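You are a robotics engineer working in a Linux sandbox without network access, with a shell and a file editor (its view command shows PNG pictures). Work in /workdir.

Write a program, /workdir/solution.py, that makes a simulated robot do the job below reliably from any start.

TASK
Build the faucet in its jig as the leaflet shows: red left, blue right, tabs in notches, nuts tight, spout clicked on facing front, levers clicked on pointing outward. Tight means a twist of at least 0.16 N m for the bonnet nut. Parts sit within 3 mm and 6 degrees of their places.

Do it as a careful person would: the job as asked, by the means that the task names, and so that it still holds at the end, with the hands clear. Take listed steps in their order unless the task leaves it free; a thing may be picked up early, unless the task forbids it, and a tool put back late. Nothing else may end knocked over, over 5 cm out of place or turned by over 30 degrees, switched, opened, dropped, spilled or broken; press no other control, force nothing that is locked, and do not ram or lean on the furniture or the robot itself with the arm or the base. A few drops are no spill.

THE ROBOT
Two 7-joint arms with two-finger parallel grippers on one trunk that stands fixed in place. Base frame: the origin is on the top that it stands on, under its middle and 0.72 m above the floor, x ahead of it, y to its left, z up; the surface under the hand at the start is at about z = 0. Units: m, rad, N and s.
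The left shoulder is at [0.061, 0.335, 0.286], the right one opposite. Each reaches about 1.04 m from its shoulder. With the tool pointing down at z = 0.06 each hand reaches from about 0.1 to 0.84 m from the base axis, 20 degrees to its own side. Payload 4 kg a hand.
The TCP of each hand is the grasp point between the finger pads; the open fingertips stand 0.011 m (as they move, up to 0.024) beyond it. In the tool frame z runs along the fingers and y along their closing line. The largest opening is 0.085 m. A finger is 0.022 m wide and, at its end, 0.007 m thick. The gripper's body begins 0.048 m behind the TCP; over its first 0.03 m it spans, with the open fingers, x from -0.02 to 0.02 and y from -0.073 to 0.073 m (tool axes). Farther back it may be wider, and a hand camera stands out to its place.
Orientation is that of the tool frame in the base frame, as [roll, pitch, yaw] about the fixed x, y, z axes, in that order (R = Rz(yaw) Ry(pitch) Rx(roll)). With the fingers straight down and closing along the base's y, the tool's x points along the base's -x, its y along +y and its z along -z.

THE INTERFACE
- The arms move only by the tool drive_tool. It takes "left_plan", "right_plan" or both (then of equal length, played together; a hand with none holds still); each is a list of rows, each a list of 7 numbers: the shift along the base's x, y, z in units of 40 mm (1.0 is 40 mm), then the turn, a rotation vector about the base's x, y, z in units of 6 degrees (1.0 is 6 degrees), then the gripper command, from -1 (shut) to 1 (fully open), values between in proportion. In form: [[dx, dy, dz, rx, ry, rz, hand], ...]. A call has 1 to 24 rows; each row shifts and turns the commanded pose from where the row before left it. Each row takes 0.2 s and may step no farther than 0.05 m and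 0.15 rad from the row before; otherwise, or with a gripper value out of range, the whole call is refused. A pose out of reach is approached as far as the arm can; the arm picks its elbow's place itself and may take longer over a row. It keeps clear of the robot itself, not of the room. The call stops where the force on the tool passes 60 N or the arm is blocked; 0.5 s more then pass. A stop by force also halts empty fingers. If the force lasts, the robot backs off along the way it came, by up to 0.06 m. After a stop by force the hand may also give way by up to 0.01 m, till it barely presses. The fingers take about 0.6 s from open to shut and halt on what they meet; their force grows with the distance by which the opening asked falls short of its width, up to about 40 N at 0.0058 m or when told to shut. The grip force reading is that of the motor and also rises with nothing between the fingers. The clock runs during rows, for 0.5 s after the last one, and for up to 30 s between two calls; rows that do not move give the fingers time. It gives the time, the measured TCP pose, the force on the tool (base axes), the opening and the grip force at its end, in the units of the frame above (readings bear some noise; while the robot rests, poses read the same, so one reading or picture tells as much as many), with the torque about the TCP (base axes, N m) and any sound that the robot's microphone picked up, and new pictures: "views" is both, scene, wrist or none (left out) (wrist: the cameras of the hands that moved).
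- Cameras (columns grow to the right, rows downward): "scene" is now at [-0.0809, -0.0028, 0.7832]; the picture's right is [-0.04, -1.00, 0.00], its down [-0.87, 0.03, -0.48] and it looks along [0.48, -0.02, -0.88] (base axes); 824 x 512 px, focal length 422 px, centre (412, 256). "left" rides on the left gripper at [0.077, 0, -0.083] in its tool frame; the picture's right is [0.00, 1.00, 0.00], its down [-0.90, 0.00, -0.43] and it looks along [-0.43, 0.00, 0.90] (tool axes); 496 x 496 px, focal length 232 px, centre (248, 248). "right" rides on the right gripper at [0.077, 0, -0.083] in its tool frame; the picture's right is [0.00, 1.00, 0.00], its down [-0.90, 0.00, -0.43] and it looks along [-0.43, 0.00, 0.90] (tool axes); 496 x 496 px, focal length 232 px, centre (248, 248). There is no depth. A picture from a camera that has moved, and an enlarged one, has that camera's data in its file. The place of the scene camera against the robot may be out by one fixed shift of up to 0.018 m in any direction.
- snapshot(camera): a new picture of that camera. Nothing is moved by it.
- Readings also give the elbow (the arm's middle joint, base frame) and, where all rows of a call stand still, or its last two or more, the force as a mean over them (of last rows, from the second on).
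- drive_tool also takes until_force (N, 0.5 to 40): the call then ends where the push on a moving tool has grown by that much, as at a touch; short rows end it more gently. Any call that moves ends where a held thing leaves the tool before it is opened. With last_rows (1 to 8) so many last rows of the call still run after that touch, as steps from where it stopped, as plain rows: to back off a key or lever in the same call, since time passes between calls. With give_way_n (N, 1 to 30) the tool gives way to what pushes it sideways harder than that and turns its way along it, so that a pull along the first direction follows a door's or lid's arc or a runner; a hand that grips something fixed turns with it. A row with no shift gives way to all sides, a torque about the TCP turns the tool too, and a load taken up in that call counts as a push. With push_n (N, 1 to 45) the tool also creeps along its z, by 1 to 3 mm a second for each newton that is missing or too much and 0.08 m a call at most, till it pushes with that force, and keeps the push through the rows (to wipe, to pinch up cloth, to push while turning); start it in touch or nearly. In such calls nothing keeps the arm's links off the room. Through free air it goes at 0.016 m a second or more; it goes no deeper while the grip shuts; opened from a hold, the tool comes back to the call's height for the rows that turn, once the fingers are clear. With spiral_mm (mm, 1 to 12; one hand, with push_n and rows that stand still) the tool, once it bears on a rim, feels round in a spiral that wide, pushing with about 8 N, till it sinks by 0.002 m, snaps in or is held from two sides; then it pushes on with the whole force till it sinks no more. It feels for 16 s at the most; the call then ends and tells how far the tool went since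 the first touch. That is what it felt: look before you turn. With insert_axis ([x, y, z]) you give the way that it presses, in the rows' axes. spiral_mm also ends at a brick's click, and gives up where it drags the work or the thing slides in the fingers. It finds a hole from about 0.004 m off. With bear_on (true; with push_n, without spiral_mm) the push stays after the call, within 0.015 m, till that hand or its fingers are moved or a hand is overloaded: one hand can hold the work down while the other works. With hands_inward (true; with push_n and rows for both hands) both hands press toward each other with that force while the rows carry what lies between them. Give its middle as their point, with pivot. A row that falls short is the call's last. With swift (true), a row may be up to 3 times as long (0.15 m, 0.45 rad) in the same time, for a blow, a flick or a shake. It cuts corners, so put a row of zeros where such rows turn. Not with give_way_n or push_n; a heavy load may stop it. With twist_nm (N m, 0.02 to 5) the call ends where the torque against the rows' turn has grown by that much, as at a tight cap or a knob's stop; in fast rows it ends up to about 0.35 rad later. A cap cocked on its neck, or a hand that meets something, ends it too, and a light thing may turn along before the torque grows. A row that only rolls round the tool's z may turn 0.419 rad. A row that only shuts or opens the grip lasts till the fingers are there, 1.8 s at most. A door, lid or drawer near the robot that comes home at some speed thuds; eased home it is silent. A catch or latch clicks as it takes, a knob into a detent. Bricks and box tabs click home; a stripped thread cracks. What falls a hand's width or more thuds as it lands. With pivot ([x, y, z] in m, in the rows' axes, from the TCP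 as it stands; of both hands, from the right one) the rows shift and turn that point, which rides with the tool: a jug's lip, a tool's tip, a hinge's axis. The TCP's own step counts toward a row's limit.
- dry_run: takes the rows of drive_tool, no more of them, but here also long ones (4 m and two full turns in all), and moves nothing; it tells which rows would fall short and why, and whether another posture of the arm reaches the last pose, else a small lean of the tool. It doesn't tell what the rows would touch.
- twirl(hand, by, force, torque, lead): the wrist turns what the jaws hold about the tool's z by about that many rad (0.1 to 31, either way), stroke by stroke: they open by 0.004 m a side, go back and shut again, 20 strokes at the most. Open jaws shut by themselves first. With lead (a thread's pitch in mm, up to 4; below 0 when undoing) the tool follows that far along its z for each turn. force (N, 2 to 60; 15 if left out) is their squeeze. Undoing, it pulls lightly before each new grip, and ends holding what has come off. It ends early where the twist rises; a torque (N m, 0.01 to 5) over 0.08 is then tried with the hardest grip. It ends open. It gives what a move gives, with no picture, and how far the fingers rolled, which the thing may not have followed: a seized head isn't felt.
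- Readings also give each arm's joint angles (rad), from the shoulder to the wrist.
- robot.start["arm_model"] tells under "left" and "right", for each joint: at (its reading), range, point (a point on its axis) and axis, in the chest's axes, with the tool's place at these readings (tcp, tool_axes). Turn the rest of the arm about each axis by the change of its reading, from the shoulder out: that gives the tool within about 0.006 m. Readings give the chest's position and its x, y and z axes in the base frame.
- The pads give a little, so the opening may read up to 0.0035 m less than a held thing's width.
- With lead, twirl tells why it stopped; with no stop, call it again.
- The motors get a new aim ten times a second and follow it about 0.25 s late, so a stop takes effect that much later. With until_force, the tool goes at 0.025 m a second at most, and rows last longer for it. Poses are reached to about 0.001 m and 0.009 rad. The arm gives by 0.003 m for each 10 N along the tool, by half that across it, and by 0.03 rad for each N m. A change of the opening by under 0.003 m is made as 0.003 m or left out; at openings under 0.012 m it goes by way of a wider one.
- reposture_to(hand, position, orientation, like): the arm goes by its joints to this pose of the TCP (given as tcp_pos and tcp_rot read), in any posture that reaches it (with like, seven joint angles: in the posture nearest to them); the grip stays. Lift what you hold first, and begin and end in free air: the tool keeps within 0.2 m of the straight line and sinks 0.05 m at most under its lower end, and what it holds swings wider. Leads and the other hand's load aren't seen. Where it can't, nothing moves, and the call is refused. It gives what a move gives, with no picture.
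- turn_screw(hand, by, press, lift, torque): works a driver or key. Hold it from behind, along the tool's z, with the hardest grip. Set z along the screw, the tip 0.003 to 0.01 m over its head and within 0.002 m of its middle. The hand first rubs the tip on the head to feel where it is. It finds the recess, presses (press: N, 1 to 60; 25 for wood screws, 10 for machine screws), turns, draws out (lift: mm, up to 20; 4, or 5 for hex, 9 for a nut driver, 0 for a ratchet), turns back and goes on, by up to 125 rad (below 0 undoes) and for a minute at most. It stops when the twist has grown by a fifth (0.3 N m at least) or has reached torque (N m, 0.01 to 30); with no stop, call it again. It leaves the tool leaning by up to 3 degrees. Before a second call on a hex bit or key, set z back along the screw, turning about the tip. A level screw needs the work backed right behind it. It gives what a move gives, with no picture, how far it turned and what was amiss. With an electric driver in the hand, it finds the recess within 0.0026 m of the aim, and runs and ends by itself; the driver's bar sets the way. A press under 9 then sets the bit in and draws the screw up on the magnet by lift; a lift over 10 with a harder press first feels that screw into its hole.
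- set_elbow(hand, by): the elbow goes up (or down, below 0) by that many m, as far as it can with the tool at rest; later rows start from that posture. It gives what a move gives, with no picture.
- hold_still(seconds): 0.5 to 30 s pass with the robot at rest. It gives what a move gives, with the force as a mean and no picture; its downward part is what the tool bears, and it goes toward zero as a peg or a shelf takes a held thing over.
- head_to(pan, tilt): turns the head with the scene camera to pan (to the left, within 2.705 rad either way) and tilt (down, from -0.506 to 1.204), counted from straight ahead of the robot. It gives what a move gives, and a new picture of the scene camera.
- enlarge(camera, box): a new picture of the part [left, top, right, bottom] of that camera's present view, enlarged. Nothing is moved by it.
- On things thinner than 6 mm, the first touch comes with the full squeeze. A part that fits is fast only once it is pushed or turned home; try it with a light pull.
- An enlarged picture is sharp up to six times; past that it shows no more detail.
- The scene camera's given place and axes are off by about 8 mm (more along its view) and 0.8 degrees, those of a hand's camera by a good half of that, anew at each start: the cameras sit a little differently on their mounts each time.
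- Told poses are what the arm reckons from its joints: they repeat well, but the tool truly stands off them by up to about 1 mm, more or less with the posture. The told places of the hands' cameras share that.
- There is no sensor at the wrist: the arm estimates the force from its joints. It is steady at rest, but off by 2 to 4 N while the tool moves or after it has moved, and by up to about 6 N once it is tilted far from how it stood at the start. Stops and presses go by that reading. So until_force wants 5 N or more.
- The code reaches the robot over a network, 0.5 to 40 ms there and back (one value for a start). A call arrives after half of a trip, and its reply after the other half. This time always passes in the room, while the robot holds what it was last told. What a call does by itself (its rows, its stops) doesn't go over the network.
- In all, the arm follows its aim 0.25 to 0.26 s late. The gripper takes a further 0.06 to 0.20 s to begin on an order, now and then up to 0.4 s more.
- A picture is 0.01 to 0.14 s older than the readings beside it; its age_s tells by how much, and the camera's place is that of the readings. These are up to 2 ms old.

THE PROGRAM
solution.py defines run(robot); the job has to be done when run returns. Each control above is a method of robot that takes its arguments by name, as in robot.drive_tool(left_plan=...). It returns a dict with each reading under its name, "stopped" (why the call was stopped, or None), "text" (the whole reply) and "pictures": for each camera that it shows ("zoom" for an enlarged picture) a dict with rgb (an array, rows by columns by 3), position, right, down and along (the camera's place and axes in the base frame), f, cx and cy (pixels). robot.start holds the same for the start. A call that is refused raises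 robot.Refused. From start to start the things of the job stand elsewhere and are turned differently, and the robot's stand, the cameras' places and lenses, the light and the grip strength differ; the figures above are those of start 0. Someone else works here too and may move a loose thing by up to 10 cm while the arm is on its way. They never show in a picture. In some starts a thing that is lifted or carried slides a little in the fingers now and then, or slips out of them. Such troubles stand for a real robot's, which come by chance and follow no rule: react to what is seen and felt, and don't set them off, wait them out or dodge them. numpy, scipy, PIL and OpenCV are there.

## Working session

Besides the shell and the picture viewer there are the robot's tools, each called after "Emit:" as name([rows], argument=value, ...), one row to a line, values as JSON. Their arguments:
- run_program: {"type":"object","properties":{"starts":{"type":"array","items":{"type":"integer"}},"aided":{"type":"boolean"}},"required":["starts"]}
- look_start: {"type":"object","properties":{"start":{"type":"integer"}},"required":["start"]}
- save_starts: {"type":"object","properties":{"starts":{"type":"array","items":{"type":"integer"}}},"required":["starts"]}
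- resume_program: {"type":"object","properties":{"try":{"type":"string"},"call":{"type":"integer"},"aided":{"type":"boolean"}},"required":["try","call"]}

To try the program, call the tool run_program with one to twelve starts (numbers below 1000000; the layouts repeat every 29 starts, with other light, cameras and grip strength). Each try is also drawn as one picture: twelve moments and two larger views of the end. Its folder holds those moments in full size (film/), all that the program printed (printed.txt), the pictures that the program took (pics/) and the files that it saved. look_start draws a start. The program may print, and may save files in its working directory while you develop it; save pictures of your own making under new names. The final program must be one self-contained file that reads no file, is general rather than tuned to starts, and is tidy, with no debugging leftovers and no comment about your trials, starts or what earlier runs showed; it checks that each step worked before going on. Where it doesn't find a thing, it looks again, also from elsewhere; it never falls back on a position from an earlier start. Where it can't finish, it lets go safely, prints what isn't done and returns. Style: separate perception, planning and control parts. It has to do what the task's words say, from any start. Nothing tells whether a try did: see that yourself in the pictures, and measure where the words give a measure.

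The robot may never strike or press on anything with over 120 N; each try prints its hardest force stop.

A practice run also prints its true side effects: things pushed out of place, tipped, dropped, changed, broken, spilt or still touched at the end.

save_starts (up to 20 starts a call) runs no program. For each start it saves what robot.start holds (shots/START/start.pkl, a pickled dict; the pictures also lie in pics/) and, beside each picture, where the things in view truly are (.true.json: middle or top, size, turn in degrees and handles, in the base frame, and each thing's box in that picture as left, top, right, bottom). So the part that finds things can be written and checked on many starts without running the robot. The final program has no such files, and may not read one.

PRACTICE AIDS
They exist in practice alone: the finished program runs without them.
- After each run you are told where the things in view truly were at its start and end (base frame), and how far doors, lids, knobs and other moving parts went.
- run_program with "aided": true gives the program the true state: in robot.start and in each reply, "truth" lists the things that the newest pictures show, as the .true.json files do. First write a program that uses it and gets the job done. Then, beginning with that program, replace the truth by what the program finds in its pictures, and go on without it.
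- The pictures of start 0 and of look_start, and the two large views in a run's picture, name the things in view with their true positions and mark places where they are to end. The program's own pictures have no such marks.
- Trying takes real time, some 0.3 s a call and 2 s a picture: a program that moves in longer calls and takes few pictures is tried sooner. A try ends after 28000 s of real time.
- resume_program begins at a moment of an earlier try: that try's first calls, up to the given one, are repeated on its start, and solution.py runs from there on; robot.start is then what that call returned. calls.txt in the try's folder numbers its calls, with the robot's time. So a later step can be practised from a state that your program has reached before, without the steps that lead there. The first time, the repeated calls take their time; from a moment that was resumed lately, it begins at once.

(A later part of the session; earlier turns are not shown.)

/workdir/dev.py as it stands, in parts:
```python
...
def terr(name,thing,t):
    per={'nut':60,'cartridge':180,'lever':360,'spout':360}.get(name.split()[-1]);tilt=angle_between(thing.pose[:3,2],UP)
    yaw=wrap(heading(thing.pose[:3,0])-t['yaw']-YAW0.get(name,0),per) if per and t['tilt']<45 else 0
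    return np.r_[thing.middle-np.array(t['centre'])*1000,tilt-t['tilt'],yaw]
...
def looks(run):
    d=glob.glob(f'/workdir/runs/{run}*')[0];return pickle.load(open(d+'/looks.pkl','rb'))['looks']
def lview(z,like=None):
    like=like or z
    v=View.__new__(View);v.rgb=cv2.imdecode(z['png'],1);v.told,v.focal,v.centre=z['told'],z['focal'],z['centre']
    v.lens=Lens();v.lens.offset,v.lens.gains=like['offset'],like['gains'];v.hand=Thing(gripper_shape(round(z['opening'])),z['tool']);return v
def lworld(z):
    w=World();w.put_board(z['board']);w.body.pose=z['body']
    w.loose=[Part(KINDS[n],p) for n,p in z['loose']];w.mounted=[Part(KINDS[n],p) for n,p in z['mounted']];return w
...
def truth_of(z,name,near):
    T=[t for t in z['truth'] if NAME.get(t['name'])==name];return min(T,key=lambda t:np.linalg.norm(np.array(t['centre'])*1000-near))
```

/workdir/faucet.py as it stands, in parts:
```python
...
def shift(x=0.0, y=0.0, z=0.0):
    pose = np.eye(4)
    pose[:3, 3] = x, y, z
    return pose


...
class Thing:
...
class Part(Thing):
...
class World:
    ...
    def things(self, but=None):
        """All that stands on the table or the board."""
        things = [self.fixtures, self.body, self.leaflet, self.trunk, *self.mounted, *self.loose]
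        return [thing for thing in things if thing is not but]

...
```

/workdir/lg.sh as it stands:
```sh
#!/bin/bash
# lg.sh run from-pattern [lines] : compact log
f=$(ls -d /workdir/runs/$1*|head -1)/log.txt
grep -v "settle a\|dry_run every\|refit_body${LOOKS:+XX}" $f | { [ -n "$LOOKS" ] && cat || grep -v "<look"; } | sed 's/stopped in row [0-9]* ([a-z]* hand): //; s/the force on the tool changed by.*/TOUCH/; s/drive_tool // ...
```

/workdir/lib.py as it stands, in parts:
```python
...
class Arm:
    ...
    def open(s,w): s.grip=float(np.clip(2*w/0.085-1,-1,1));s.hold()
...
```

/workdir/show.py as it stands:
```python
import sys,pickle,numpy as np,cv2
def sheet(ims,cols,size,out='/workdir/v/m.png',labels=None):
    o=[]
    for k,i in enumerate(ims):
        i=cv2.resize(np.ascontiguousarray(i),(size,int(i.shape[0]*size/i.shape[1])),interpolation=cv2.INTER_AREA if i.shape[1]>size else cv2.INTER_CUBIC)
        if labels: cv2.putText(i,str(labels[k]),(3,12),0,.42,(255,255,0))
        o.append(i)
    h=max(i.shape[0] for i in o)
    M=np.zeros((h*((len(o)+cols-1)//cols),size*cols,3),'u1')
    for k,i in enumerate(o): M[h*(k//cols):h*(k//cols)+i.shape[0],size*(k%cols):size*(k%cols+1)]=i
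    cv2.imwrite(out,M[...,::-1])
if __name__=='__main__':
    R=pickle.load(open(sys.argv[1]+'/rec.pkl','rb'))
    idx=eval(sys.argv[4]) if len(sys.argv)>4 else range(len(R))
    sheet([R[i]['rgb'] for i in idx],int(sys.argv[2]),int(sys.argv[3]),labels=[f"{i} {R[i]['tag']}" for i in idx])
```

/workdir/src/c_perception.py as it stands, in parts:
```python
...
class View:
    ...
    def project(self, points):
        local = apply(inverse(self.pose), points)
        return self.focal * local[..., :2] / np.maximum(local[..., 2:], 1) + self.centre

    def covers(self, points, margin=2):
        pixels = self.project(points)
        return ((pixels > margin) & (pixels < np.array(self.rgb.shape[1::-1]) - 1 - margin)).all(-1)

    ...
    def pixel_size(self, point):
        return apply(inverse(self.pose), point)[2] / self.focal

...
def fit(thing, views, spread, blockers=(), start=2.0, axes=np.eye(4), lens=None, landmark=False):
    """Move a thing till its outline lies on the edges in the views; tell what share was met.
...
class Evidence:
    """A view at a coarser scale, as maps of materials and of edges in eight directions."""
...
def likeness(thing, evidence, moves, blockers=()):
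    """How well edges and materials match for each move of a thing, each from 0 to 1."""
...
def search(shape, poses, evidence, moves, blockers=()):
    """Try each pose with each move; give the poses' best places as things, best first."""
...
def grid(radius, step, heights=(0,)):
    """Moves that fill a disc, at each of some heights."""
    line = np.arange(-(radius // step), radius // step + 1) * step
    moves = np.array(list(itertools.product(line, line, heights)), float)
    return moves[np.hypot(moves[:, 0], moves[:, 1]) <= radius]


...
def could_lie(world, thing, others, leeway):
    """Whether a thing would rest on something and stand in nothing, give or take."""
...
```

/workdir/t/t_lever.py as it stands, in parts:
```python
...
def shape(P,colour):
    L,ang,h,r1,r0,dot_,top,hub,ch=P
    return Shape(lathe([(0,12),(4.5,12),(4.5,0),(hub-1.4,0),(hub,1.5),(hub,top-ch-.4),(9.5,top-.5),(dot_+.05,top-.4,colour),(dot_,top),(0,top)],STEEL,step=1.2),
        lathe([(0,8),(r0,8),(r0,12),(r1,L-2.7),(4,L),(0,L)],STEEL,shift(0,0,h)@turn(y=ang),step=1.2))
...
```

View /workdir/v/m.png

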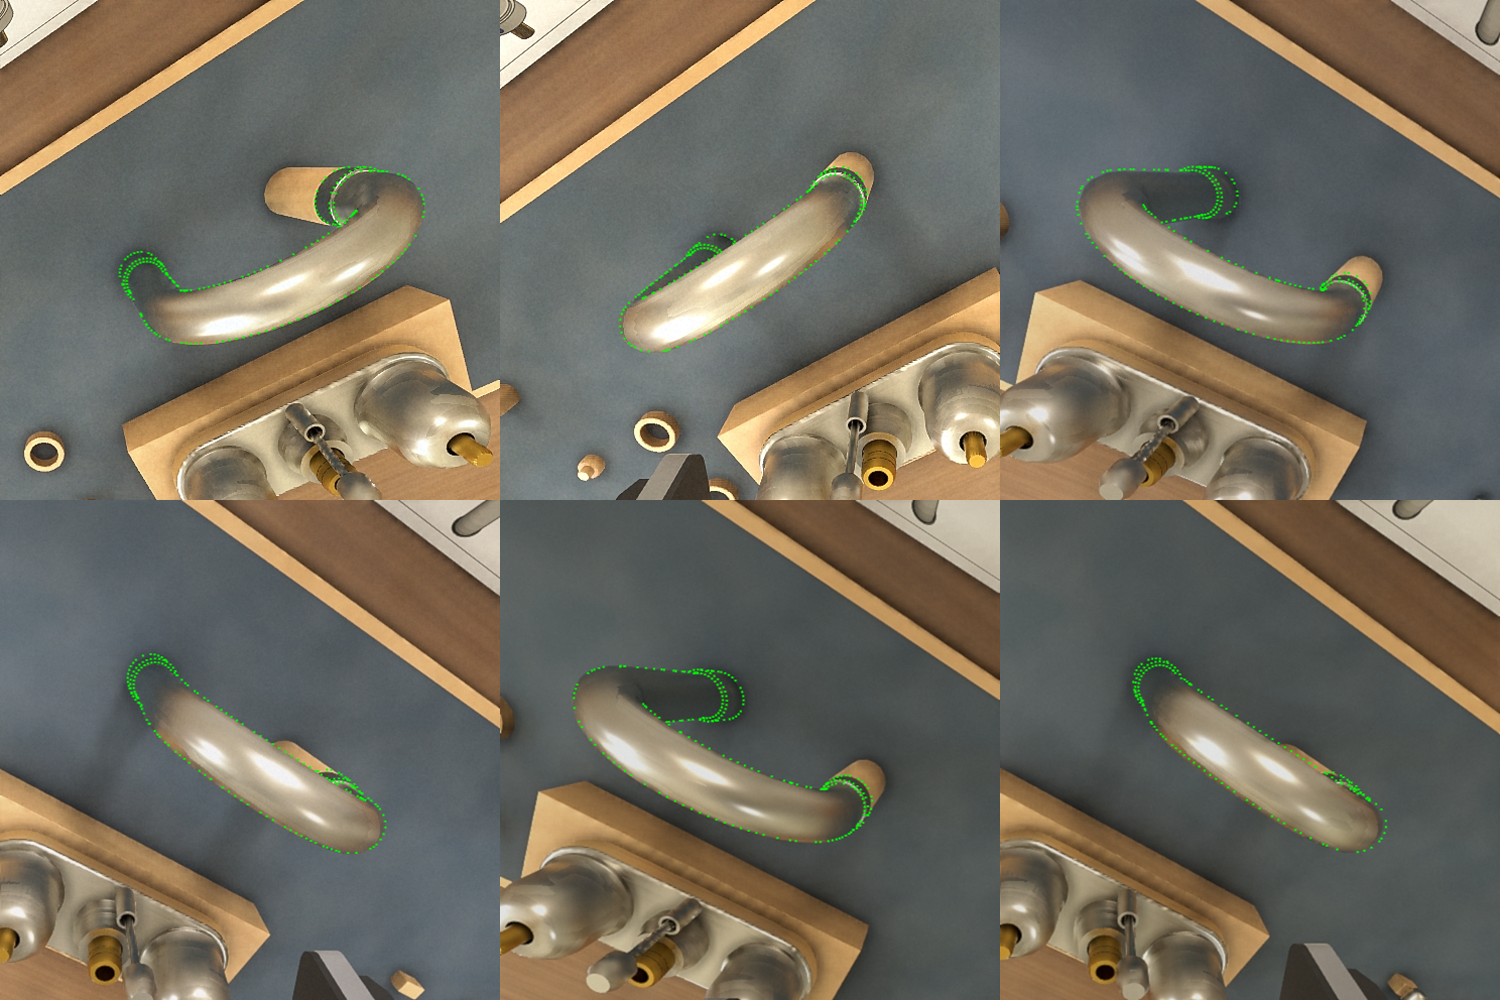

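```bash
cd /workdir && export OPENBLAS_NUM_THREADS=1 PYTHONPATH=$PYTHONPATH:/workdir && cat > t/s2.py <<'E'
from dev import *
for run in sorted(glob.glob('runs/030_*')):
    L=looks(run[5:])
    ks=[k for k,z in enumerate(L) if z['tag'][1]=='inspect' and 'lift rod' in z['filled'] and 'spout' not in z['filled']][:2]
    if len(ks)<2: continue
    z=L[ks[1]];w=lworld(z);views=[lview(L[k]) for k in ks]
    sp=[p for p in w.loose if p.kind.name=='spout'][0];kind=sp.kind;T=truth_of(z,'spout',sp.middle)
    others=w.things(but=sp)
    pixel=max(.6,kind.shape.radius/50)
    ev=[Evidence(v,sp.middle,pixel) for v in views]
    moves=grid(9,max(1.5*pixel,9/12),np.arange(-12,13,2.4))
    e,s=likeness(sp,ev,moves)
    sc=e*s;i=sc.argmax();j=np.linalg.norm(moves,axis=1).argmin()
    t=Thing(kind.shape,shift(*moves[i])@sp.pose)
    p=Part(kind,sp.pose);sh=fit(p,views,[3,3,3,6,6,10],others,start=2.5*pixel)
    p2=Part(kind,sp.pose);sh2=fit(p2,views,[2,2,3,.05,.05,5],others,start=1.5)
    print(run,ks,'best',moves[i],e[i].round(2),s[i].round(2),'zero',e[j].round(2),s[j].round(2),'edge best',moves[e.argmax()],e.max().round(2),could_lie(w,t,others,3.5),'| direct',round(sh,2),terr('spout',p,T),'level',round(sh2,2),terr('spout',p2,T),could_lie(w,p2,others,2))
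E
python t/s2.py
```

```text
runs/030_start15 [81, 82] best [ 0.   0.  -4.8] 0.43 0.8 zero 0.41 0.81 edge best [ 0.   0.  -4.8] 0.43 True | direct 0.46 [ 0.06 -0.12 -0.5   0.19  0.01] level 0.45 [ 0.08 -0.35 -0.48  0.02  0.03] True
runs/030_start18 [110, 111] best [ 2.67  2.67 -9.6 ] 0.47 0.82 zero 0.4 0.82 edge best [ 2.67  2.67 -9.6 ] 0.47 False | direct 0.38 [ 0.68  0.68 -2.35  0.21 -0.02] level 0.38 [ 0.57  0.83 -2.14  0.01 -0.05] True
runs/030_start29 [82, 83] best [ 0.   0.  -4.8] 0.49 0.83 zero 0.48 0.85 edge best [ 2.67  0.   -7.2 ] 0.5 False | direct 0.58 [-0.48 -0.42 -1.28  0.26 -0.07] level 0.57 [-0.36 -0.38 -1.33  0.02 -0.11] True
runs/030_start40 [74, 75] best [ 0.   0.  -4.8] 0.45 0.81 zero 0.43 0.82 edge best [ 0.   0.  -4.8] 0.45 False | direct 0.4 [-1.35  1.03 -2.11  0.57  0.07] level 0.38 [-1.21  0.64 -2.42  0.03  0.11] True
runs/030_start49 [71, 72] best [ 0.   0.  -2.4] 0.42 0.81 zero 0.42 0.81 edge best [ 0.   0.  -2.4] 0.42 True | direct 0.44 [ 0.11  0.57 -1.38  0.22  0.02] level 0.44 [ 0.07  0.28 -1.33  0.02  0.1 ] True
runs/030_start57 [79, 80] best [0. 0. 0.] 0.45 0.81 zero 0.45 0.81 edge best [0. 0. 0.] 0.45 True | direct 0.42 [-0.94 -0.51 -1.15  0.39  0.13] level 0.44 [-0.81 -0.05 -1.19  0.03  0.03] True
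runs/030_start65 [79, 80] best [0.  0.  2.4] 0.48 0.82 zero 0.48 0.82 edge best [0.  0.  2.4] 0.48 True | direct 0.42 [-0.19 -0.53  0.51  1.3   0.23] level 0.53 [-0.23 -0.45  0.51  0.02 -0.03] True
runs/030_start68 [99, 100] best [ 0.   0.  -2.4] 0.46 0.8 zero 0.45 0.8 edge best [ 0.   0.  -4.8] 0.46 True | direct 0.51 [-0.61  0.26 -1.08  0.15 -0.05] level 0.5 [-0.57  0.28 -1.14  0.01 -0.1 ] True
runs/030_start77 [78, 79] best [ 0.   0.  -4.8] 0.47 0.81 zero 0.44 0.81 edge best [ 0.   0.  -4.8] 0.47 True | direct 0.35 [-0.43  0.2  -0.93  1.26 -0.15] level 0.42 [-0.98 -0.09 -1.    0.   -0.1 ] True
```

```bash
cd /workdir && for d in runs/030_* runs/026_* runs/023_*; do echo "== $d $(grep -c . $d/log.txt)"; grep -h "SETBACK\|SLIP\|fill " $d/log.txt | awk '/fill /{p=$3" "$4; next} {print "   ", p, ":", $0}' | sed 's/  */ /g' | cut -c1-170 | head -8; done
```

```text
== runs/030_start15 601
== runs/030_start18 1042
 left ring : 128 SLIP at [476.7 63.8 158. -0.1 -0.3 149.6] in ['insert', 'travel', 'go', 'check']
 left ring : 128 SETBACK insert the part slipped out of the fingers
 collar ==================== : 288 SLIP at [749.2 57. 75.2 -7.4 -1.3 167.2] in ['set_down', 'travel', 'go', 'check']
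 collar ==================== : 288 SETBACK set_down the part slipped out of the fingers
== runs/030_start29 724
== runs/030_start40 671
== runs/030_start49 663
 left lever : 408 SLIP at [156.3 32.8 130.4 16.4 6.1 128.1] in ['set_down', 'travel', 'go', 'check']
 left lever : 408 SETBACK set_down the part slipped out of the fingers
 left lever : 468 SLIP at [253.4 -76.6 218.3 -16.4 -3.4 120.3] in ['insert', 'travel', 'go', 'check']
 left lever : 468 SETBACK insert the part slipped out of the fingers
== runs/030_start53 501
 right ring : 245 SLIP at [ 433.9 -59.9 160.1 -4.9 8.5 -150.3] in ['insert', 'travel', 'go', 'check']
 right ring : 245 SETBACK insert the part slipped out of the fingers
== runs/030_start57 645
 left bell : 280 SLIP at [265.3 -8.7 163.1 0. 0.1 122.8] in ['insert', 'travel', 'go', 'check']
 left bell : 280 SETBACK insert the part slipped out of the fingers
 left lever : 437 SLIP at [187.7 71.9 255. 8.5 1.8 103.9] in ['insert', 'travel', 'go', 'check']
 left lever : 437 SETBACK insert the part slipped out of the fingers
== runs/030_start65 600
== runs/030_start68 691
 collar ==================== : 295 SETBACK take the part is no longer where it was
 left bell : 362 SLIP at [410.2 32.5 170.6 0.3 0.2 139.5] in ['insert', 'travel', 'go', 'check']
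 left bell : 362 SETBACK insert the part slipped out of the fingers
== runs/030_start77 603
== runs/026_start13 694
== runs/026_start15 762
== runs/026_start18 865
 right ring : 197 SETBACK take the fingers did not close on the part
 spout ==================== : 582 SETBACK insert the part does not go on to its place
== runs/026_start26 669
 left cartridge : 54 SETBACK take the part is no longer where it was
== runs/026_start29 767
== runs/026_start32 729
 collar ==================== : 362 SETBACK take the fingers met something on their way to the part
== runs/026_start36 743
 left lever : 481 SLIP at [664.5 -76.8 181.8 -0. -0.1 -90.2] in ['fetch', 'insert', 'travel', 'check']
 left lever : 481 SETBACK insert the part slipped out of the fingers
== runs/026_start8 727
 left bell : 270 SETBACK take the part is no longer where it was
 left bell : 310 SLIP at [244. 173.7 162.5 6.2 8.1 142. ] in ['fetch', 'insert', 'travel', 'check']
 left bell : 310 SETBACK insert the part slipped out of the fingers
== runs/023_start0 700
 right cartridge : 115 SETBACK take there is no free way for the hand
 right cartridge : 134 SETBACK take the part is no longer where it was
 right cartridge : 146 SETBACK take there is no free way for the hand
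== runs/023_start15 441
 right bell : 352 SETBACK inspect the hand was stopped on its way: stopped in row 8 (left hand): the arm was blocked (upper arm on something outside); the commanded pose 
 right bell : 353 SETBACK inspect the hand was stopped on its way: stopped in row 1 (left hand): the arm was blocked (upper arm on something outside); the commanded pose 
 right bell : 354 SETBACK inspect the hand was stopped on its way: stopped in row 1 (left hand): the arm was blocked (upper arm on something outside); the commanded pose 
 right bell : 355 SETBACK inspect the hand was stopped on its way: stopped in row 1 (left hand): the arm was blocked (upper arm on something outside); the commanded pose 
 right bell : 356 SETBACK inspect the hand was stopped on its way: stopped in row 1 (left hand): the arm was blocked (upper arm on something outside); the commanded pose 
 right bell : 357 SETBACK inspect the hand was stopped on its way: stopped in row 1 (left hand): the arm was blocked (upper arm on something outside); the commanded pose 
 right bell : 358 SETBACK inspect the hand was stopped on its way: stopped in row 1 (left hand): the arm was blocked (upper arm on something outside); the commanded pose 
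 right bell : 359 SETBACK inspect the hand was stopped on its way: stopped in row 1 (left hand): the arm was blocked (upper arm on something outside); the commanded pose 
== runs/023_start22 771
 left nut : 184 SETBACK take the fingers did not close on the part
 right bell : 360 SLIP at [264.9 75.7 92.4 -0.1 -0.2 135.1] in ['fill', 'fetch', 'lift', 'check']
 right lever : 607 SLIP at [251.2 73.1 166.2 9.8 5. 84.5] in ['fetch', 'insert', 'travel', 'check']
 right lever : 607 SETBACK insert the part slipped out of the fingers
== runs/023_start24 657
 right nut : 309 SETBACK take there is no free way for the hand
== runs/023_start32 537
 left lever : 412 SETBACK inspect the hand was stopped on its way: stopped in row 6 (left hand): the arm was blocked (forearm on something outside); the commanded pose is
 left lever : 413 SETBACK inspect the hand was stopped on its way: stopped in row 1 (left hand): the arm was blocked (forearm on something outside); the commanded pose is
 left lever : 414 SETBACK inspect the hand was stopped on its way: stopped in row 1 (left hand): the arm was blocked (forearm on something outside); the commanded pose is
 left lever : 415 SETBACK inspect the hand was stopped on its way: stopped in row 1 (left hand): the arm was blocked (forearm on something outside); the commanded pose is
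 left lever : 416 SETBACK inspect the hand was stopped on its way: stopped in row 1 (left hand): the arm was blocked (forearm on something outside); the commanded pose is
 left lever : 417 SETBACK inspect the hand was stopped on its way: stopped in row 1 (left hand): the arm was blocked (forearm on something outside); the commanded pose is
 left lever : 418 SETBACK inspect the hand was stopped on its way: stopped in row 1 (left hand): the arm was blocked (forearm on something outside); the commanded pose is
 left lever : 419 SETBACK inspect the hand was stopped on its way: stopped in row 1 (left hand): the arm was blocked (forearm on something outside); the commanded pose is
== runs/023_start36 436
 left cartridge : 54 SETBACK take there is no free way for the hand
 right nut : 232 SETBACK set_down there is no free way for the hand
 collar ==================== : 274 SETBACK inspect there is no way to a viewpoint
 collar ==================== : 274 SETBACK inspect there is no way to a viewpoint
 collar ==================== : 274 SETBACK inspect there is no way to a viewpoint
 collar ==================== : 274 SETBACK inspect there is no way to a viewpoint
 collar ==================== : 274 SETBACK inspect there is no way to a viewpoint
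 collar ==================== : 274 SETBACK inspect there is no way to a viewpoint
== runs/023_start39 610
== runs/023_start48 609
```

```bash
cd /workdir && export OPENBLAS_NUM_THREADS=1 PYTHONPATH=$PYTHONPATH:/workdir && cat t_fall.py; ls runs/030_start53 runs/030_start53/film; LOOKS=1 ./lg.sh "030*start53" "SLIP" 70 | grep -v "locate [a-z ]* 0.[4-9]"
```

```text
"""offline: plan recoveries for fallen parts"""
from t_plan import *
rng=np.random.default_rng(int(sys.argv[1]));only=sys.argv[2:] 
s=1;st=pickle.load(open(f'shots/{s}/start.pkl','rb'))
for place in leaflet_places(KINDS):
  if 'right' in place.name or (only and place.name.split()[-1] not in only): continue
  k=place.kind
  fams={}
  for a in k.tumbles+k.rests:
      if lean(a)>60: fams.setdefault(round(lean(a)),[]).append(a)
  for ln,A in fams.items():
   for rep in range(3):
    w=layout(s);reach=Reach(st,'left')
    for pl in leaflet_places(KINDS):
        c=[p for p in w.loose if p.kind is pl.kind][0]
        if pl.name==place.name: part=c;break
        c.pose=w.body.pose@pl.home;w.loose.remove(c);w.mounted.append(c)
    m0=part.middle
    while True:
        part.pose=w.resting(k.shape,A[rng.integers(len(A))],m0+rng.normal(0,35,3))
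        if min(o.distance(part.points).min() for o in w.things(but=part))>0 and len(set(w.floor(part.points)))==1: break
    o='';t0=time.time();p0=np.r_[part.middle[:2],heading(part.pose[:3,2])].round()
    for j in range(4):
        tr,m=plan_step(w,reach,part,place)
        if tr is None: o+=' NONE';break
        o+=f" {'M' if m else 'S'}{tr.cost:.0f}/w{tr.grasp.width:.0f}/t{angle_between((part.pose@tr.grasp.pose)[:3,2],-UP):.0f}>{angle_between((tr.goal@tr.grasp.pose)[:3,2],-UP):.0f}/l{lean(tr.goal):.0f}/g{(tr.opening-tr.grasp.width)/2:.0f},{(tr.release-tr.grasp.width)/2:.0f}"
        if m: break
        g=tr.goal;c=apply(g,k.shape.middle)
        if lean(g)<35: att=levelled(g)
        else:
            att=min([turn(z=z)@a for a in k.tumbles+k.rests if 80<lean(a)<100 for z in (0,5)],key=lambda a:np.linalg.norm(rotation_vector(a@inverse(g))) if 'lever' in k.name or k.name in('nut','spout') else angle_between(a[:3,2],g[:3,2]))
        part.pose=w.resting(k.shape,att,c);part.staged=True
    print(k.name,ln,p0,o,'%.0fs'%(time.time()-t0),flush=True)
runs/030_start53:
calls.txt
film
film.png
log.txt
looks.pkl
pics
printed.txt
solution.py

runs/030_start53/film:
00_0s.png
01_28s.png
02_49s.png
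03_83s.png
04_105s.png
05_137s.png
06_165s.png
07_204s.png
08_251s.png
09_312s.png
10_377s.png
11_455s.png
 245 SLIP at [433.9 -59.9 160.1 -4.9 8.5 -150.3] in ['insert', 'travel', 'go', 'check']
 245 SETBACK insert the part slipped out of the fingers
 245 make_safe
 245 survey
 249 <look 43 [610.6 -46.9 309.8 -0.1 0.2 -269.9] 
 250 ELBOW set from -22.04 to -11.16 [326.9 -171. 568.9] moved [0. 0.4 0.5]
 252 <look 44 [519.6 -46.8 310. 0.1 -0.2 -269.9] 
 254 <look 45 [424.7 -46.9 309.4 0.1 -0.2 -269.9] 
 256 <look 46 [335.1 -47.1 310.2 0.1 -0.2 -269.9] 
 258 <look 47 [239.6 -47.2 309.4 0.1 -0.2 -269.9] 
 260 <look 48 [149.8 -47.3 309.9 0.1 -0.2 -269.9] 
 260 spot_parts
 260 <locate ring 0.08 [168.6 -78.5 15.8 0. -0.9] ERR[-161.4 -17.5 -74.2 0. 0. ] 
 260 <locate ring 0.1 [170.2 -13.6 16.6 8.9 0.4] ERR[-159.6 47.2 -73.5 8.9 0. ] 
 260 <locate ring 0.02 [-52. -166.4 -0. 4.2 0. ] ERR[-381.9 -105.4 -90.1 4.2 0. ] 
 260 <locate ring 0.02 [-51.9 -149.9 -0. 0. 0. ] ERR[-381.9 -88.9 -90.1 0. 0. ] 
 260 <spot_parts [] 
 260 spot_parts
 260 <locate ring 0.08 [168.6 -78.5 15.8 0. -0.9] ERR[-161.4 -17.5 -74.2 0. 0. ] 
 260 <locate ring 0.1 [170.2 -13.6 16.6 8.9 0.4] ERR[-159.6 47.2 -73.5 8.9 0. ] 
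 260 <locate ring 0.01 [-49. -165.8 9.1 61.8 -163.6] ERR[-380.7 -104.8 -82. 61.8 0. ] 
 260 <locate ring 0.04 [-54.5 -147.7 8.8 46.3 153.4] ERR[-385.8 -86.1 -81.9 46.3 0. ] 
 260 <locate ring 0.03 [-52.9 -123.8 8.8 49.9 155.9] ERR[-384.4 -62.3 -81.9 49.9 0. ] 
 260 <locate ring 0.06 [-40. -31.9 8.8 49.3 -87.9] ERR[-369.9 27.7 -81.9 49.3 0. ] 
 260 <locate ring 0.03 [295.5 -71.3 8.8 21.8 -47.3] ERR[-34.1 -10.9 -81.4 21.8 0. ] 
 260 <locate ring 0.01 [-49. -172.7 9.2 61.9 180. ] ERR[-380.7 -111.7 -81.9 61.9 0. ] 
 260 <locate ring 0.03 [-55. -149. 8.7 45.3 152.5] ERR[-386.3 -87.4 -81.9 45.3 0. ] 
 260 <locate ring 0.06 [-40. -31.9 8.8 49.3 -87.9] ERR[-369.9 27.7 -81.9 49.3 0. ] 
 260 <locate ring 0.03 [295.5 -71.3 8.8 21.8 -47.3] ERR[-34.1 -10.9 -81.4 21.8 0. ] 
 260 <locate ring 0.01 [-49. -172.7 9.2 61.9 180. ] ERR[-380.7 -111.7 -81.9 61.9 0. ] 
 260 <locate ring 0.03 [-55. -149. 8.7 45.3 152.5] ERR[-386.3 -87.4 -81.9 45.3 0. ] 
 260 <spot_parts [] (2.9s)
 260 look_on
 260 examine
 263 <look 49 [381.4 -61.9 184.6 -0.1 -0.1 -240.4] 
 265 <look 50 [333.6 -61.9 185. -0.2 0.1 -120.3] 
 265 <refit_body 0.57 [380.7 -61.1 0.2 0.1 -0.2] 
 265 <locate ring 0.14 [432.1 -59.2 90.9 0. -0.2] ERR[102.1 1.8 0.8 0. 0. ] 
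 265 <locate ring 0.18 [429.9 -59.6 93.4 10.5 0.2] ERR[100.2 1.2 3.3 10.5 0. ] 
 265 <locate ring 0.14 [430.9 -61.2 97. 0. -0.7] ERR[100.9 -0.2 6.9 0. 0. ] 
 265 <locate ring 0.08 [429.6 -64.4 109.8 14.5 0.5] ERR[99.9 -3.9 19.6 14.5 0. ] 
 265 <locate ring 0.07 [430.4 -65.7 114.3 0. 0.5] ERR[100.4 -4.7 24.3 0. 0. ] 
 265 <examine False off place [0.6 -0. 0. 0. ] fast False ERR[102. -0.9 0.2 0.1 0. ] (3.1s)
 268 <look 51 [175.8 -156.5 309.7 0. -0.3 -269.9] 
 270 <look 52 [266.6 -156.7 309.2 0. -0.1 -269.8] 
 272 <look 53 [361.4 -156.9 309.1 0. -0.1 -269.8] 
 274 <look 54 [450.9 -157.2 310. -0.1 -0.1 -269.8] 
 276 <look 55 [546.3 -157. 309.4 -0.1 -0.1 -269.7] 
 278 <look 56 [635.9 -157.1 308.9 -0.1 -0.1 -269.8] 
 278 spot_parts
 278 <locate ring 0.13 [174.3 -81.9 17. 10.6 -0.1] ERR[-156. -20.7 -73.1 10.6 0. ] 
 278 <locate ring 0.09 [166.4 -16. 18.1 0. -0.1] ERR[-163.6 45. -72. 0. 0. ] 
```

```bash
cd /workdir && export OPENBLAS_NUM_THREADS=1 PYTHONPATH=$PYTHONPATH:/workdir && cat > t/s3.py <<'E'
from dev import *
L=looks('030_start53');P=np.array([584,-279,11.])
ims=[]
for k in range(43,len(L)):
    v=lview(L[k])
    if v.covers(P[None],5)[0]:
        print(k,v.project(P),v.pixel_size(P))
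        im=v.rgb.copy();cv2.circle(im,tuple(v.project(P).astype(int)),25,(0,255,0),1);ims.append(im)
ims=ims[:4]+[cv2.imread('runs/030_start53/film/11_455s.png')[...,::-1],cv2.imread(glob.glob('shots/1/pics/*scene.png')[0])[...,::-1]]
sheet(ims,3,560)
E
python t/s3.py
```

```text
54 [102.07 131.11] 0.8970295932910656
55 [236.26 131.44] 0.8947666758483726
56 [308.   133.29] 0.899946037791952
69 [307.19 133.14] 0.8987523663574819
70 [236.67 132.93] 0.8993526564302519
71 [102.4  132.85] 0.9011205380237054
```

View /workdir/v/m.png

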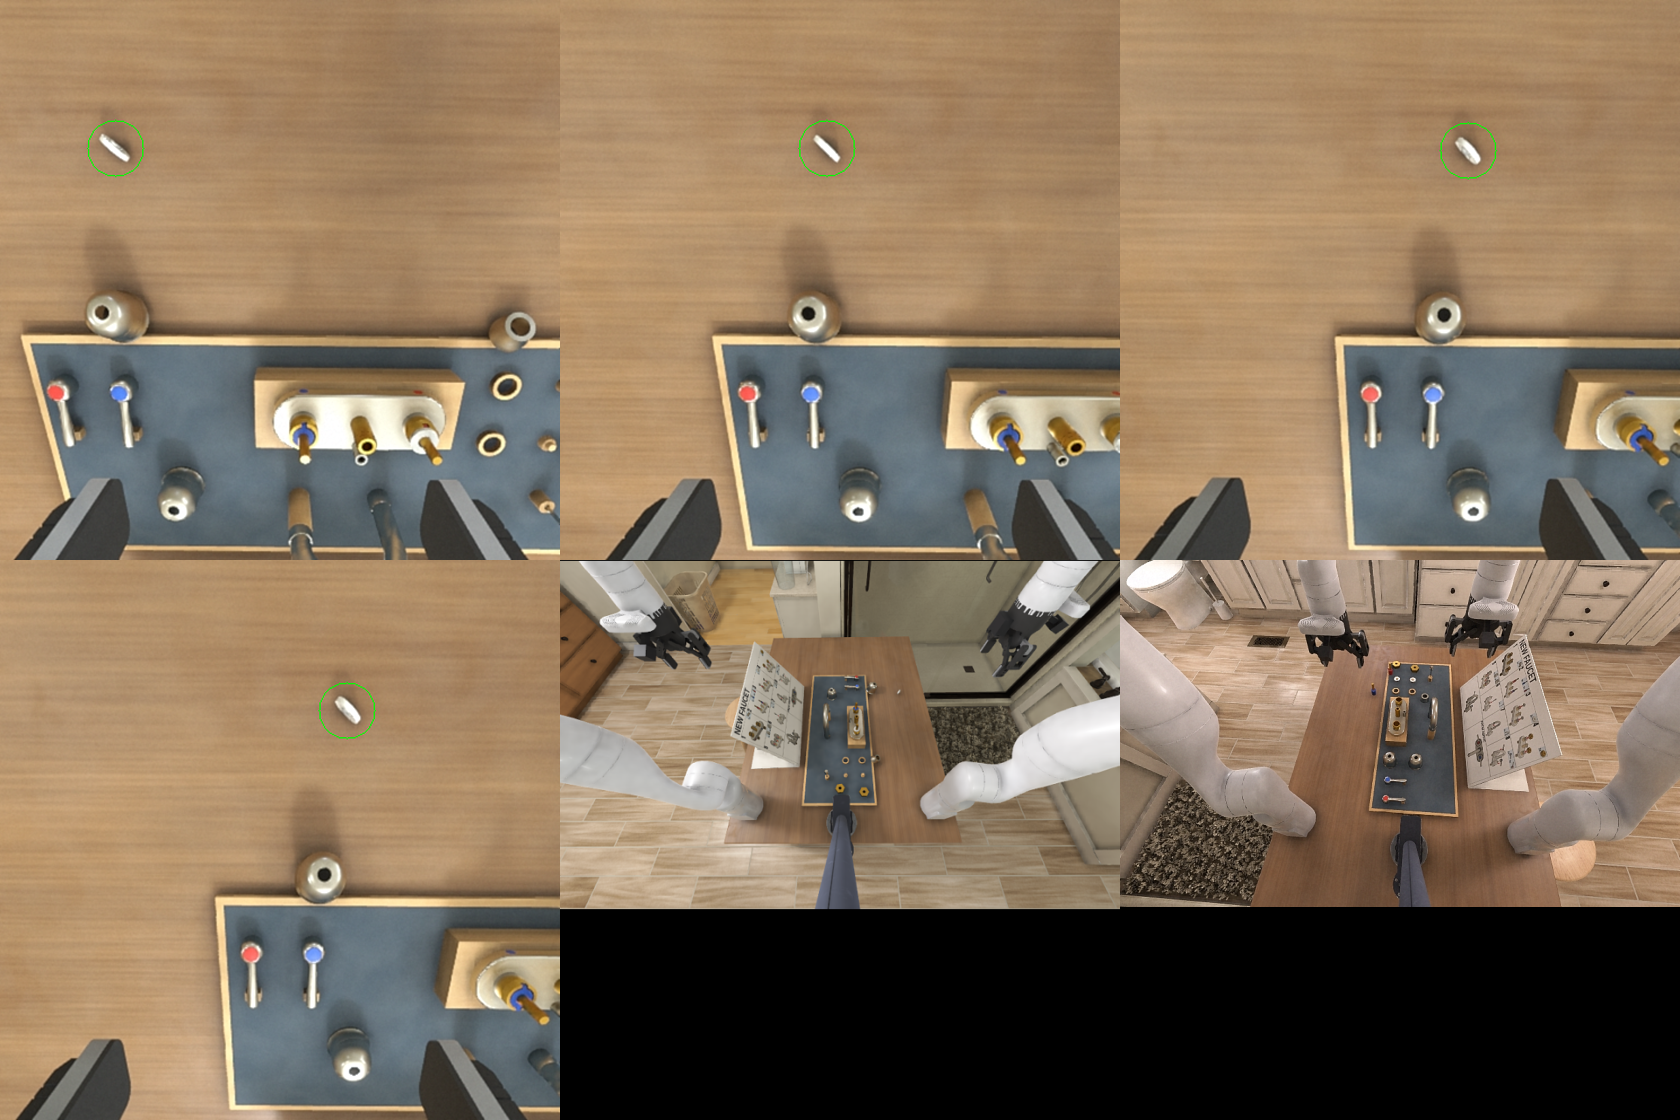

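```bash
cd /workdir && ./lg.sh "030*start18" "fill spout" 400 | grep -v "<locate\|spot_parts" | head -90
```

```text
 498 fill spout ==================== t 908.6 cpu 115.13 wait 1346.64
 498 inspect
 503 make_safe
 503 survey
 517 look_on
 517 examine
 522 <examine False off place [0.9 0. 0. 0.3] fast False ERR[4.2 165. 72.7 0.2 -90.3] (3.6s)
 564 inspect
 570 <plan_step mounts True cost 0.37 w 20.8 lean 0.15 open 34.8 34.8 [459.2 -57.7 104. 0. -0. 180. ] [418.9 63. 177.7 0.1 0. 89.4] 
 570 take
 571 grip 34.6
 574 <quality 0.3 [459.6 -57.6 12.2 0.1 180. ] ERR[-0.2 0.3 -1. 0.1 -0. ] 
 575 . {'until_force': 9} t 1036.6 [459.6 -56. 103.2] F [1.8 -1. -0.1] w 34.6 None 
 577 grip 20.9
 577 <take opening 20.9 of 20.8 
 579 insert
 586 <fit_in_hand 2 0.45 change [40.9 0.8 -0.8] [-0.3 31. 0.4] ERR[-0.1 0.6 -1.5 0.6 -0. ] (1.1s)
 588 <fit_in_hand 2 0.48 change [-0. 0.1 0.2] [-0. 0.1 0. ] ERR[-0.2 0.7 -1.8 0.7 -0. ] (1.1s)
 594 <fit_in_hand 2 0.44 change [28.5 -0.3 -30.8] [0. 29.6 -0.3] ERR[-0.8 -0.4 -1.1 -0.4 -0.3] (1.1s)
 596 <fit_in_hand 2 0.51 change [-0. -0.1 -0.2] [-0.1 -0.1 -0.1] ERR[-0.9 -0.6 -0.8 -0.5 -0.2] 
 600 <hold_at miss [0.4 0.5 1.1] [0.1 -0.1 0.3] 
 601 . {'until_force': 6} t 1062.2 [419.1 45.1 177.3] F [-1.3 3.7 -2.1] w 20.9 TOUCH
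 601 <push_on at [0.4 1.4 0.2 0.3] 
 601 drive_home
 603 . {} t 1064.6 [418.3 13.2 196.5] F [-0.1 1.4 -3. ] w 34.9 None ['left hand out of reach, approached as far as the arm can: row 4 (row 4: joint 6 at its end (1 is at 
 603 examine
 604 ELBOW set from -45.07 to -42.38 [190.1 -48. 417. ] moved [0.2 0.4 0.1]
 605 . {} t 1071.8 [419.3 11.4 205.2] F [0.2 0.4 -0.4] w 34.6 None ['left hand out of reach, approached as far as the arm can: row 1 (row 1: joint 6 at its end (1 is at t
 606 ELBOW set from -40.06 to -40.27 [190.1 -45.1 426.1] moved [-0.2 -0.1 -0.1]
 611 <examine False off place [0.8 1.4 0.2 0.3] fast False ERR[-1.8 -12.7 10.1 -43.7 0.7] (6.2s)
 611 make_safe
 611 inspect
 612 ELBOW set from -24.07 to -20.18 [208. 192.1 655. ] moved [0. 0. 0.1]
 614 ELBOW set from -20.14 to -13.51 [213.1 217.1 661.1] moved [0. 0.2 -0.3]
 619 <plan_step mounts True cost 1.64 w 20.8 lean 0.16 open 34.8 34.8 [419.2 103.6 192.5 -43.9 0.6 88.8] [419.5 62.7 177.7 0.2 0. 89.5] 
 619 take
 620 grip 34.9
 623 <quality 0.38 [418.5 39.9 126.6 44. 88.7] ERR[-1.1 -1.1 -1.2 0. -0.3] 
 624 . {'until_force': 9} t 1093.4 [419.6 103. 191.5] F [0.5 -1.2 0.6] w 34.9 None 
 627 grip 20.9
 627 <take opening 20.9 of 20.8 
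 629 insert
 631 . {} t 1100.7 [420.3 62.4 253.2] F [0.2 -1.8 -2.4] w 20.9 None ['heard: thud']
 634 <fit_in_hand 2 0.62 change [0.2 0.2 0. ] [-0.2 0.5 0.2] ERR[-0.6 0.6 -1.6 0.6 -0. ] (1.2s)
 636 <hold_at miss [-0.4 0. 0.2] [0.3 -0.2 0. ] 
 637 . {'until_force': 6} t 1106.5 [419.1 61.3 179.1] F [-0.8 -1.5 0.1] w 20.9 TOUCH
 637 <push_on at [0.3 1.4 0.3 0.1] 
 637 drive_home
 638 bear aim [419.1 61.3 175.1] at [419.2 61.3 179. ] F [-1.6 -1. 5.3] 
 639 bear aim [419. 61.3 171.1] at [419.4 61.2 178.9] F [-3.3 0.2 13.8] 
 640 bear aim [418.7 61.5 167.1] at [419.5 61. 178.7] F [-3.6 0.9 21. ] 
 641 . {} t 1109.3 [419.1 61.9 175.3] F [-3.7 2.1 23.6] w 20.9 None ['heard: snap']
 641 bear aim [418.2 61.8 163.1] at [419.1 61.9 175.3] F [-3.7 2.1 23.6] 
 642 bear aim [419.1 61.9 175.3] at [419.1 61.9 175.3] F [0.9 -1.1 1. ] 
 644 examine
 650 <examine True off place [0.2 -0.1 0.1 0. ] fast True ERR[-0.2 0.7 -2.5 0. 0.3] (6.3s)
 650 fill left lever ==================== t 1123.3 cpu 191.99 wait 1595.43
 650 inspect
 656 <plan_step mounts True cost 1.89 w 22.8 lean 0.16 open 36.8 36.8 [134. 75.4 39.5 10. -0. 90. ] [473.2 63.3 142.1 0.1 10. 180.3] 
 656 take
 657 grip 36.7
 660 <quality 0.65 [134.4 79. 10. 0.3 -90.1] ERR[-0.6 1.7 -1.2 0.3 -0.1] 
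 661 . {'until_force': 9} t 1138.3 [133.9 75.9 39.5] F [1.5 -2.8 -2.3] w 36.7 None 
 662 grip 22.7
 662 <take opening 22.7 of 22.8 
 664 insert
 667 ELBOW set from -24.53 to -23.89 [227.1 140. 623.2] moved [-0.5 0.1 0.2]
 669 <fit_in_hand 1 0.68 change [-0.4 0.3 -0.9] [-0.1 -0.9 -0.5] ERR[-1.3 0.5 -1.7 0.3 0.2] 
 670 <hold_at miss [0.2 0.1 0.5] [0.1 0.2 -0.1] 
 671 . {'until_force': 6} t 1152.8 [472.7 63.2 140.7] F [-0.4 0.1 0.2] w 22.7 TOUCH
 671 <push_on at [0.4 -0. 0.2 -0.1] 
 671 drive_home
 673 examine
 674 ELBOW set from -23.6 to -6.67 [269.9 183.2 619.1] moved [-0.2 -0.1 -0.2]
 681 <examine True off place [0.5 1. 6.7 1.3] fast False ERR[-1.3 0.6 -1.6 1.7 -0.7] (6.0s)
 681 press
 687 . {'until_force': 6} t 1177.0 [471.6 63. 159.1] F [-1.3 1.4 1.5] w 0.0 TOUCH
 688 bear aim [471.6 63. 155.1] at [471.8 62.8 159. ] F [-2.3 1.9 7.7] 
 689 bear aim [471.4 63.2 151.1] at [472. 62.8 158.9] F [-4.4 2.1 14.7] 
 690 bear aim [471. 63.3 147.1] at [471.9 62.7 158.7] F [-4.7 2.7 21.3] 
 691 . {} t 1179.8 [471.6 62.6 157.9] F [-6.4 3.5 26.7] w 0.0 None ['heard: snap']
 691 bear aim [470.6 63.6 143.1] at [471.6 62.6 157.9] F [-6.4 3.5 26.7] 
 692 bear aim [471.6 62.6 157.9] at [471.7 62.5 158. ] F [-0.7 0.4 1.8] 
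 693 examine
 705 <examine True off place [0.2 -1.3 0.2 1.6] fast True ERR[-0.3 0.4 -1.1 0. 0.7] (5.6s)
 705 fill right lever ==================== t 1196.3 cpu 205.21 wait 1682.51
 705 inspect
 711 <plan_step mounts True cost 2.72 w 22.8 lean 0.17 open 36.8 36.8 [194.2 75.5 39.9 10. 0. 90.2] [364.6 62.7 142.2 0.2 -9.9 0.1] 
 711 take
 712 grip 36.4
```

```bash
cd /workdir && cat > t/slides.py <<'E'
import re,glob,sys
import numpy as np
for d in sorted(sum([glob.glob(f'runs/{a}*') for a in sys.argv[1:]],[])):
    p='';o=[]
    for l in open(d+'/log.txt'):
        m=re.search(r' fill (.*?) =',l)
        if m:p=m[1]
        m=re.search(r'<fit_in_hand (.*?) change \[(.*?)\] \[(.*?)\]',l)
        if m:
            a,b=np.array(m[2].split(),float),np.array(m[3].split(),float)
            if np.linalg.norm(a)>2.5 or np.linalg.norm(b)>5:o.append(f'{p} {m[1]} {a} {b}')
    print(d);[print('    ',re.sub(' +',' ',x)) for x in o]
E
python t/slides.py 030 029 028 026
```

```text
runs/026_start13
     left bell 0.75 [-1.5 0.1 0.5] [-0.2 -1.3 -6. ]
     spout 0.17 [2. 2.2 0.4] [-2.1 1.6 -0.3]
     spout 0.55 [ 5.6 -0.6 -0.9] [ 0.2 3.6 -0.6]
runs/026_start15
     right cartridge 0.5 [-3.2 0.1 -3.3] [-13.4 -3.6 -4.1]
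runs/026_start18
     spout 0.21 [ 31.1 0.3 -11.7] [-0. 28. 0.2]
     spout 0.19 [ 22.2 0. -16.1] [ 0.5 19.5 0.5]
     spout 0.18 [7.6 1.4 2.8] [-0.9 7.6 0.5]
     spout 0.15 [3.5 1.3 8.5] [ 0.2 3.9 15.1]
     spout 0.09 [ 24.4 0.7 -17.3] [-0.3 21.7 0.3]
     spout 0.19 [14.5 1.7 -2.9] [-1. 13.3 0.7]
runs/026_start26
     left cartridge 0.71 [-1. 0. 3.6] [-0.6 2. 2.5]
runs/026_start29
runs/026_start32
runs/026_start36
runs/026_start8
runs/028_start18
runs/029_start18
runs/030_start15
     right cartridge 1 0.6 [-1.2 0.1 -4.8] [-0.1 -4.2 0.5]
     right bell 1 0.69 [-1.3 -0.3 0. ] [ 0. -5.1 0. ]
     right bell 1 0.67 [-1.6 0. -0.2] [-0.1 -8.6 0.2]
runs/030_start18
     right bell 1 0.63 [ 2.7 0.1 12.8] [ -4.3 -1.7 -14. ]
     spout 2 0.45 [40.9 0.8 -0.8] [-0.3 31. 0.4]
     spout 2 0.44 [ 28.5 -0.3 -30.8] [ 0. 29.6 -0.3]
runs/030_start29
runs/030_start40
runs/030_start49
     left lever 1 0.55 [ 8.1 0.1 -5.9] [ 0. 26. 0.1]
runs/030_start53
runs/030_start57
     left lever 1 0.66 [-1.5 -0.9 3.1] [ 1.2 -1. -2.6]
runs/030_start65
runs/030_start68
     right cartridge 1 0.6 [-1.3 0.2 -2.9] [ 0. -0.7 -0.3]
runs/030_start77
```

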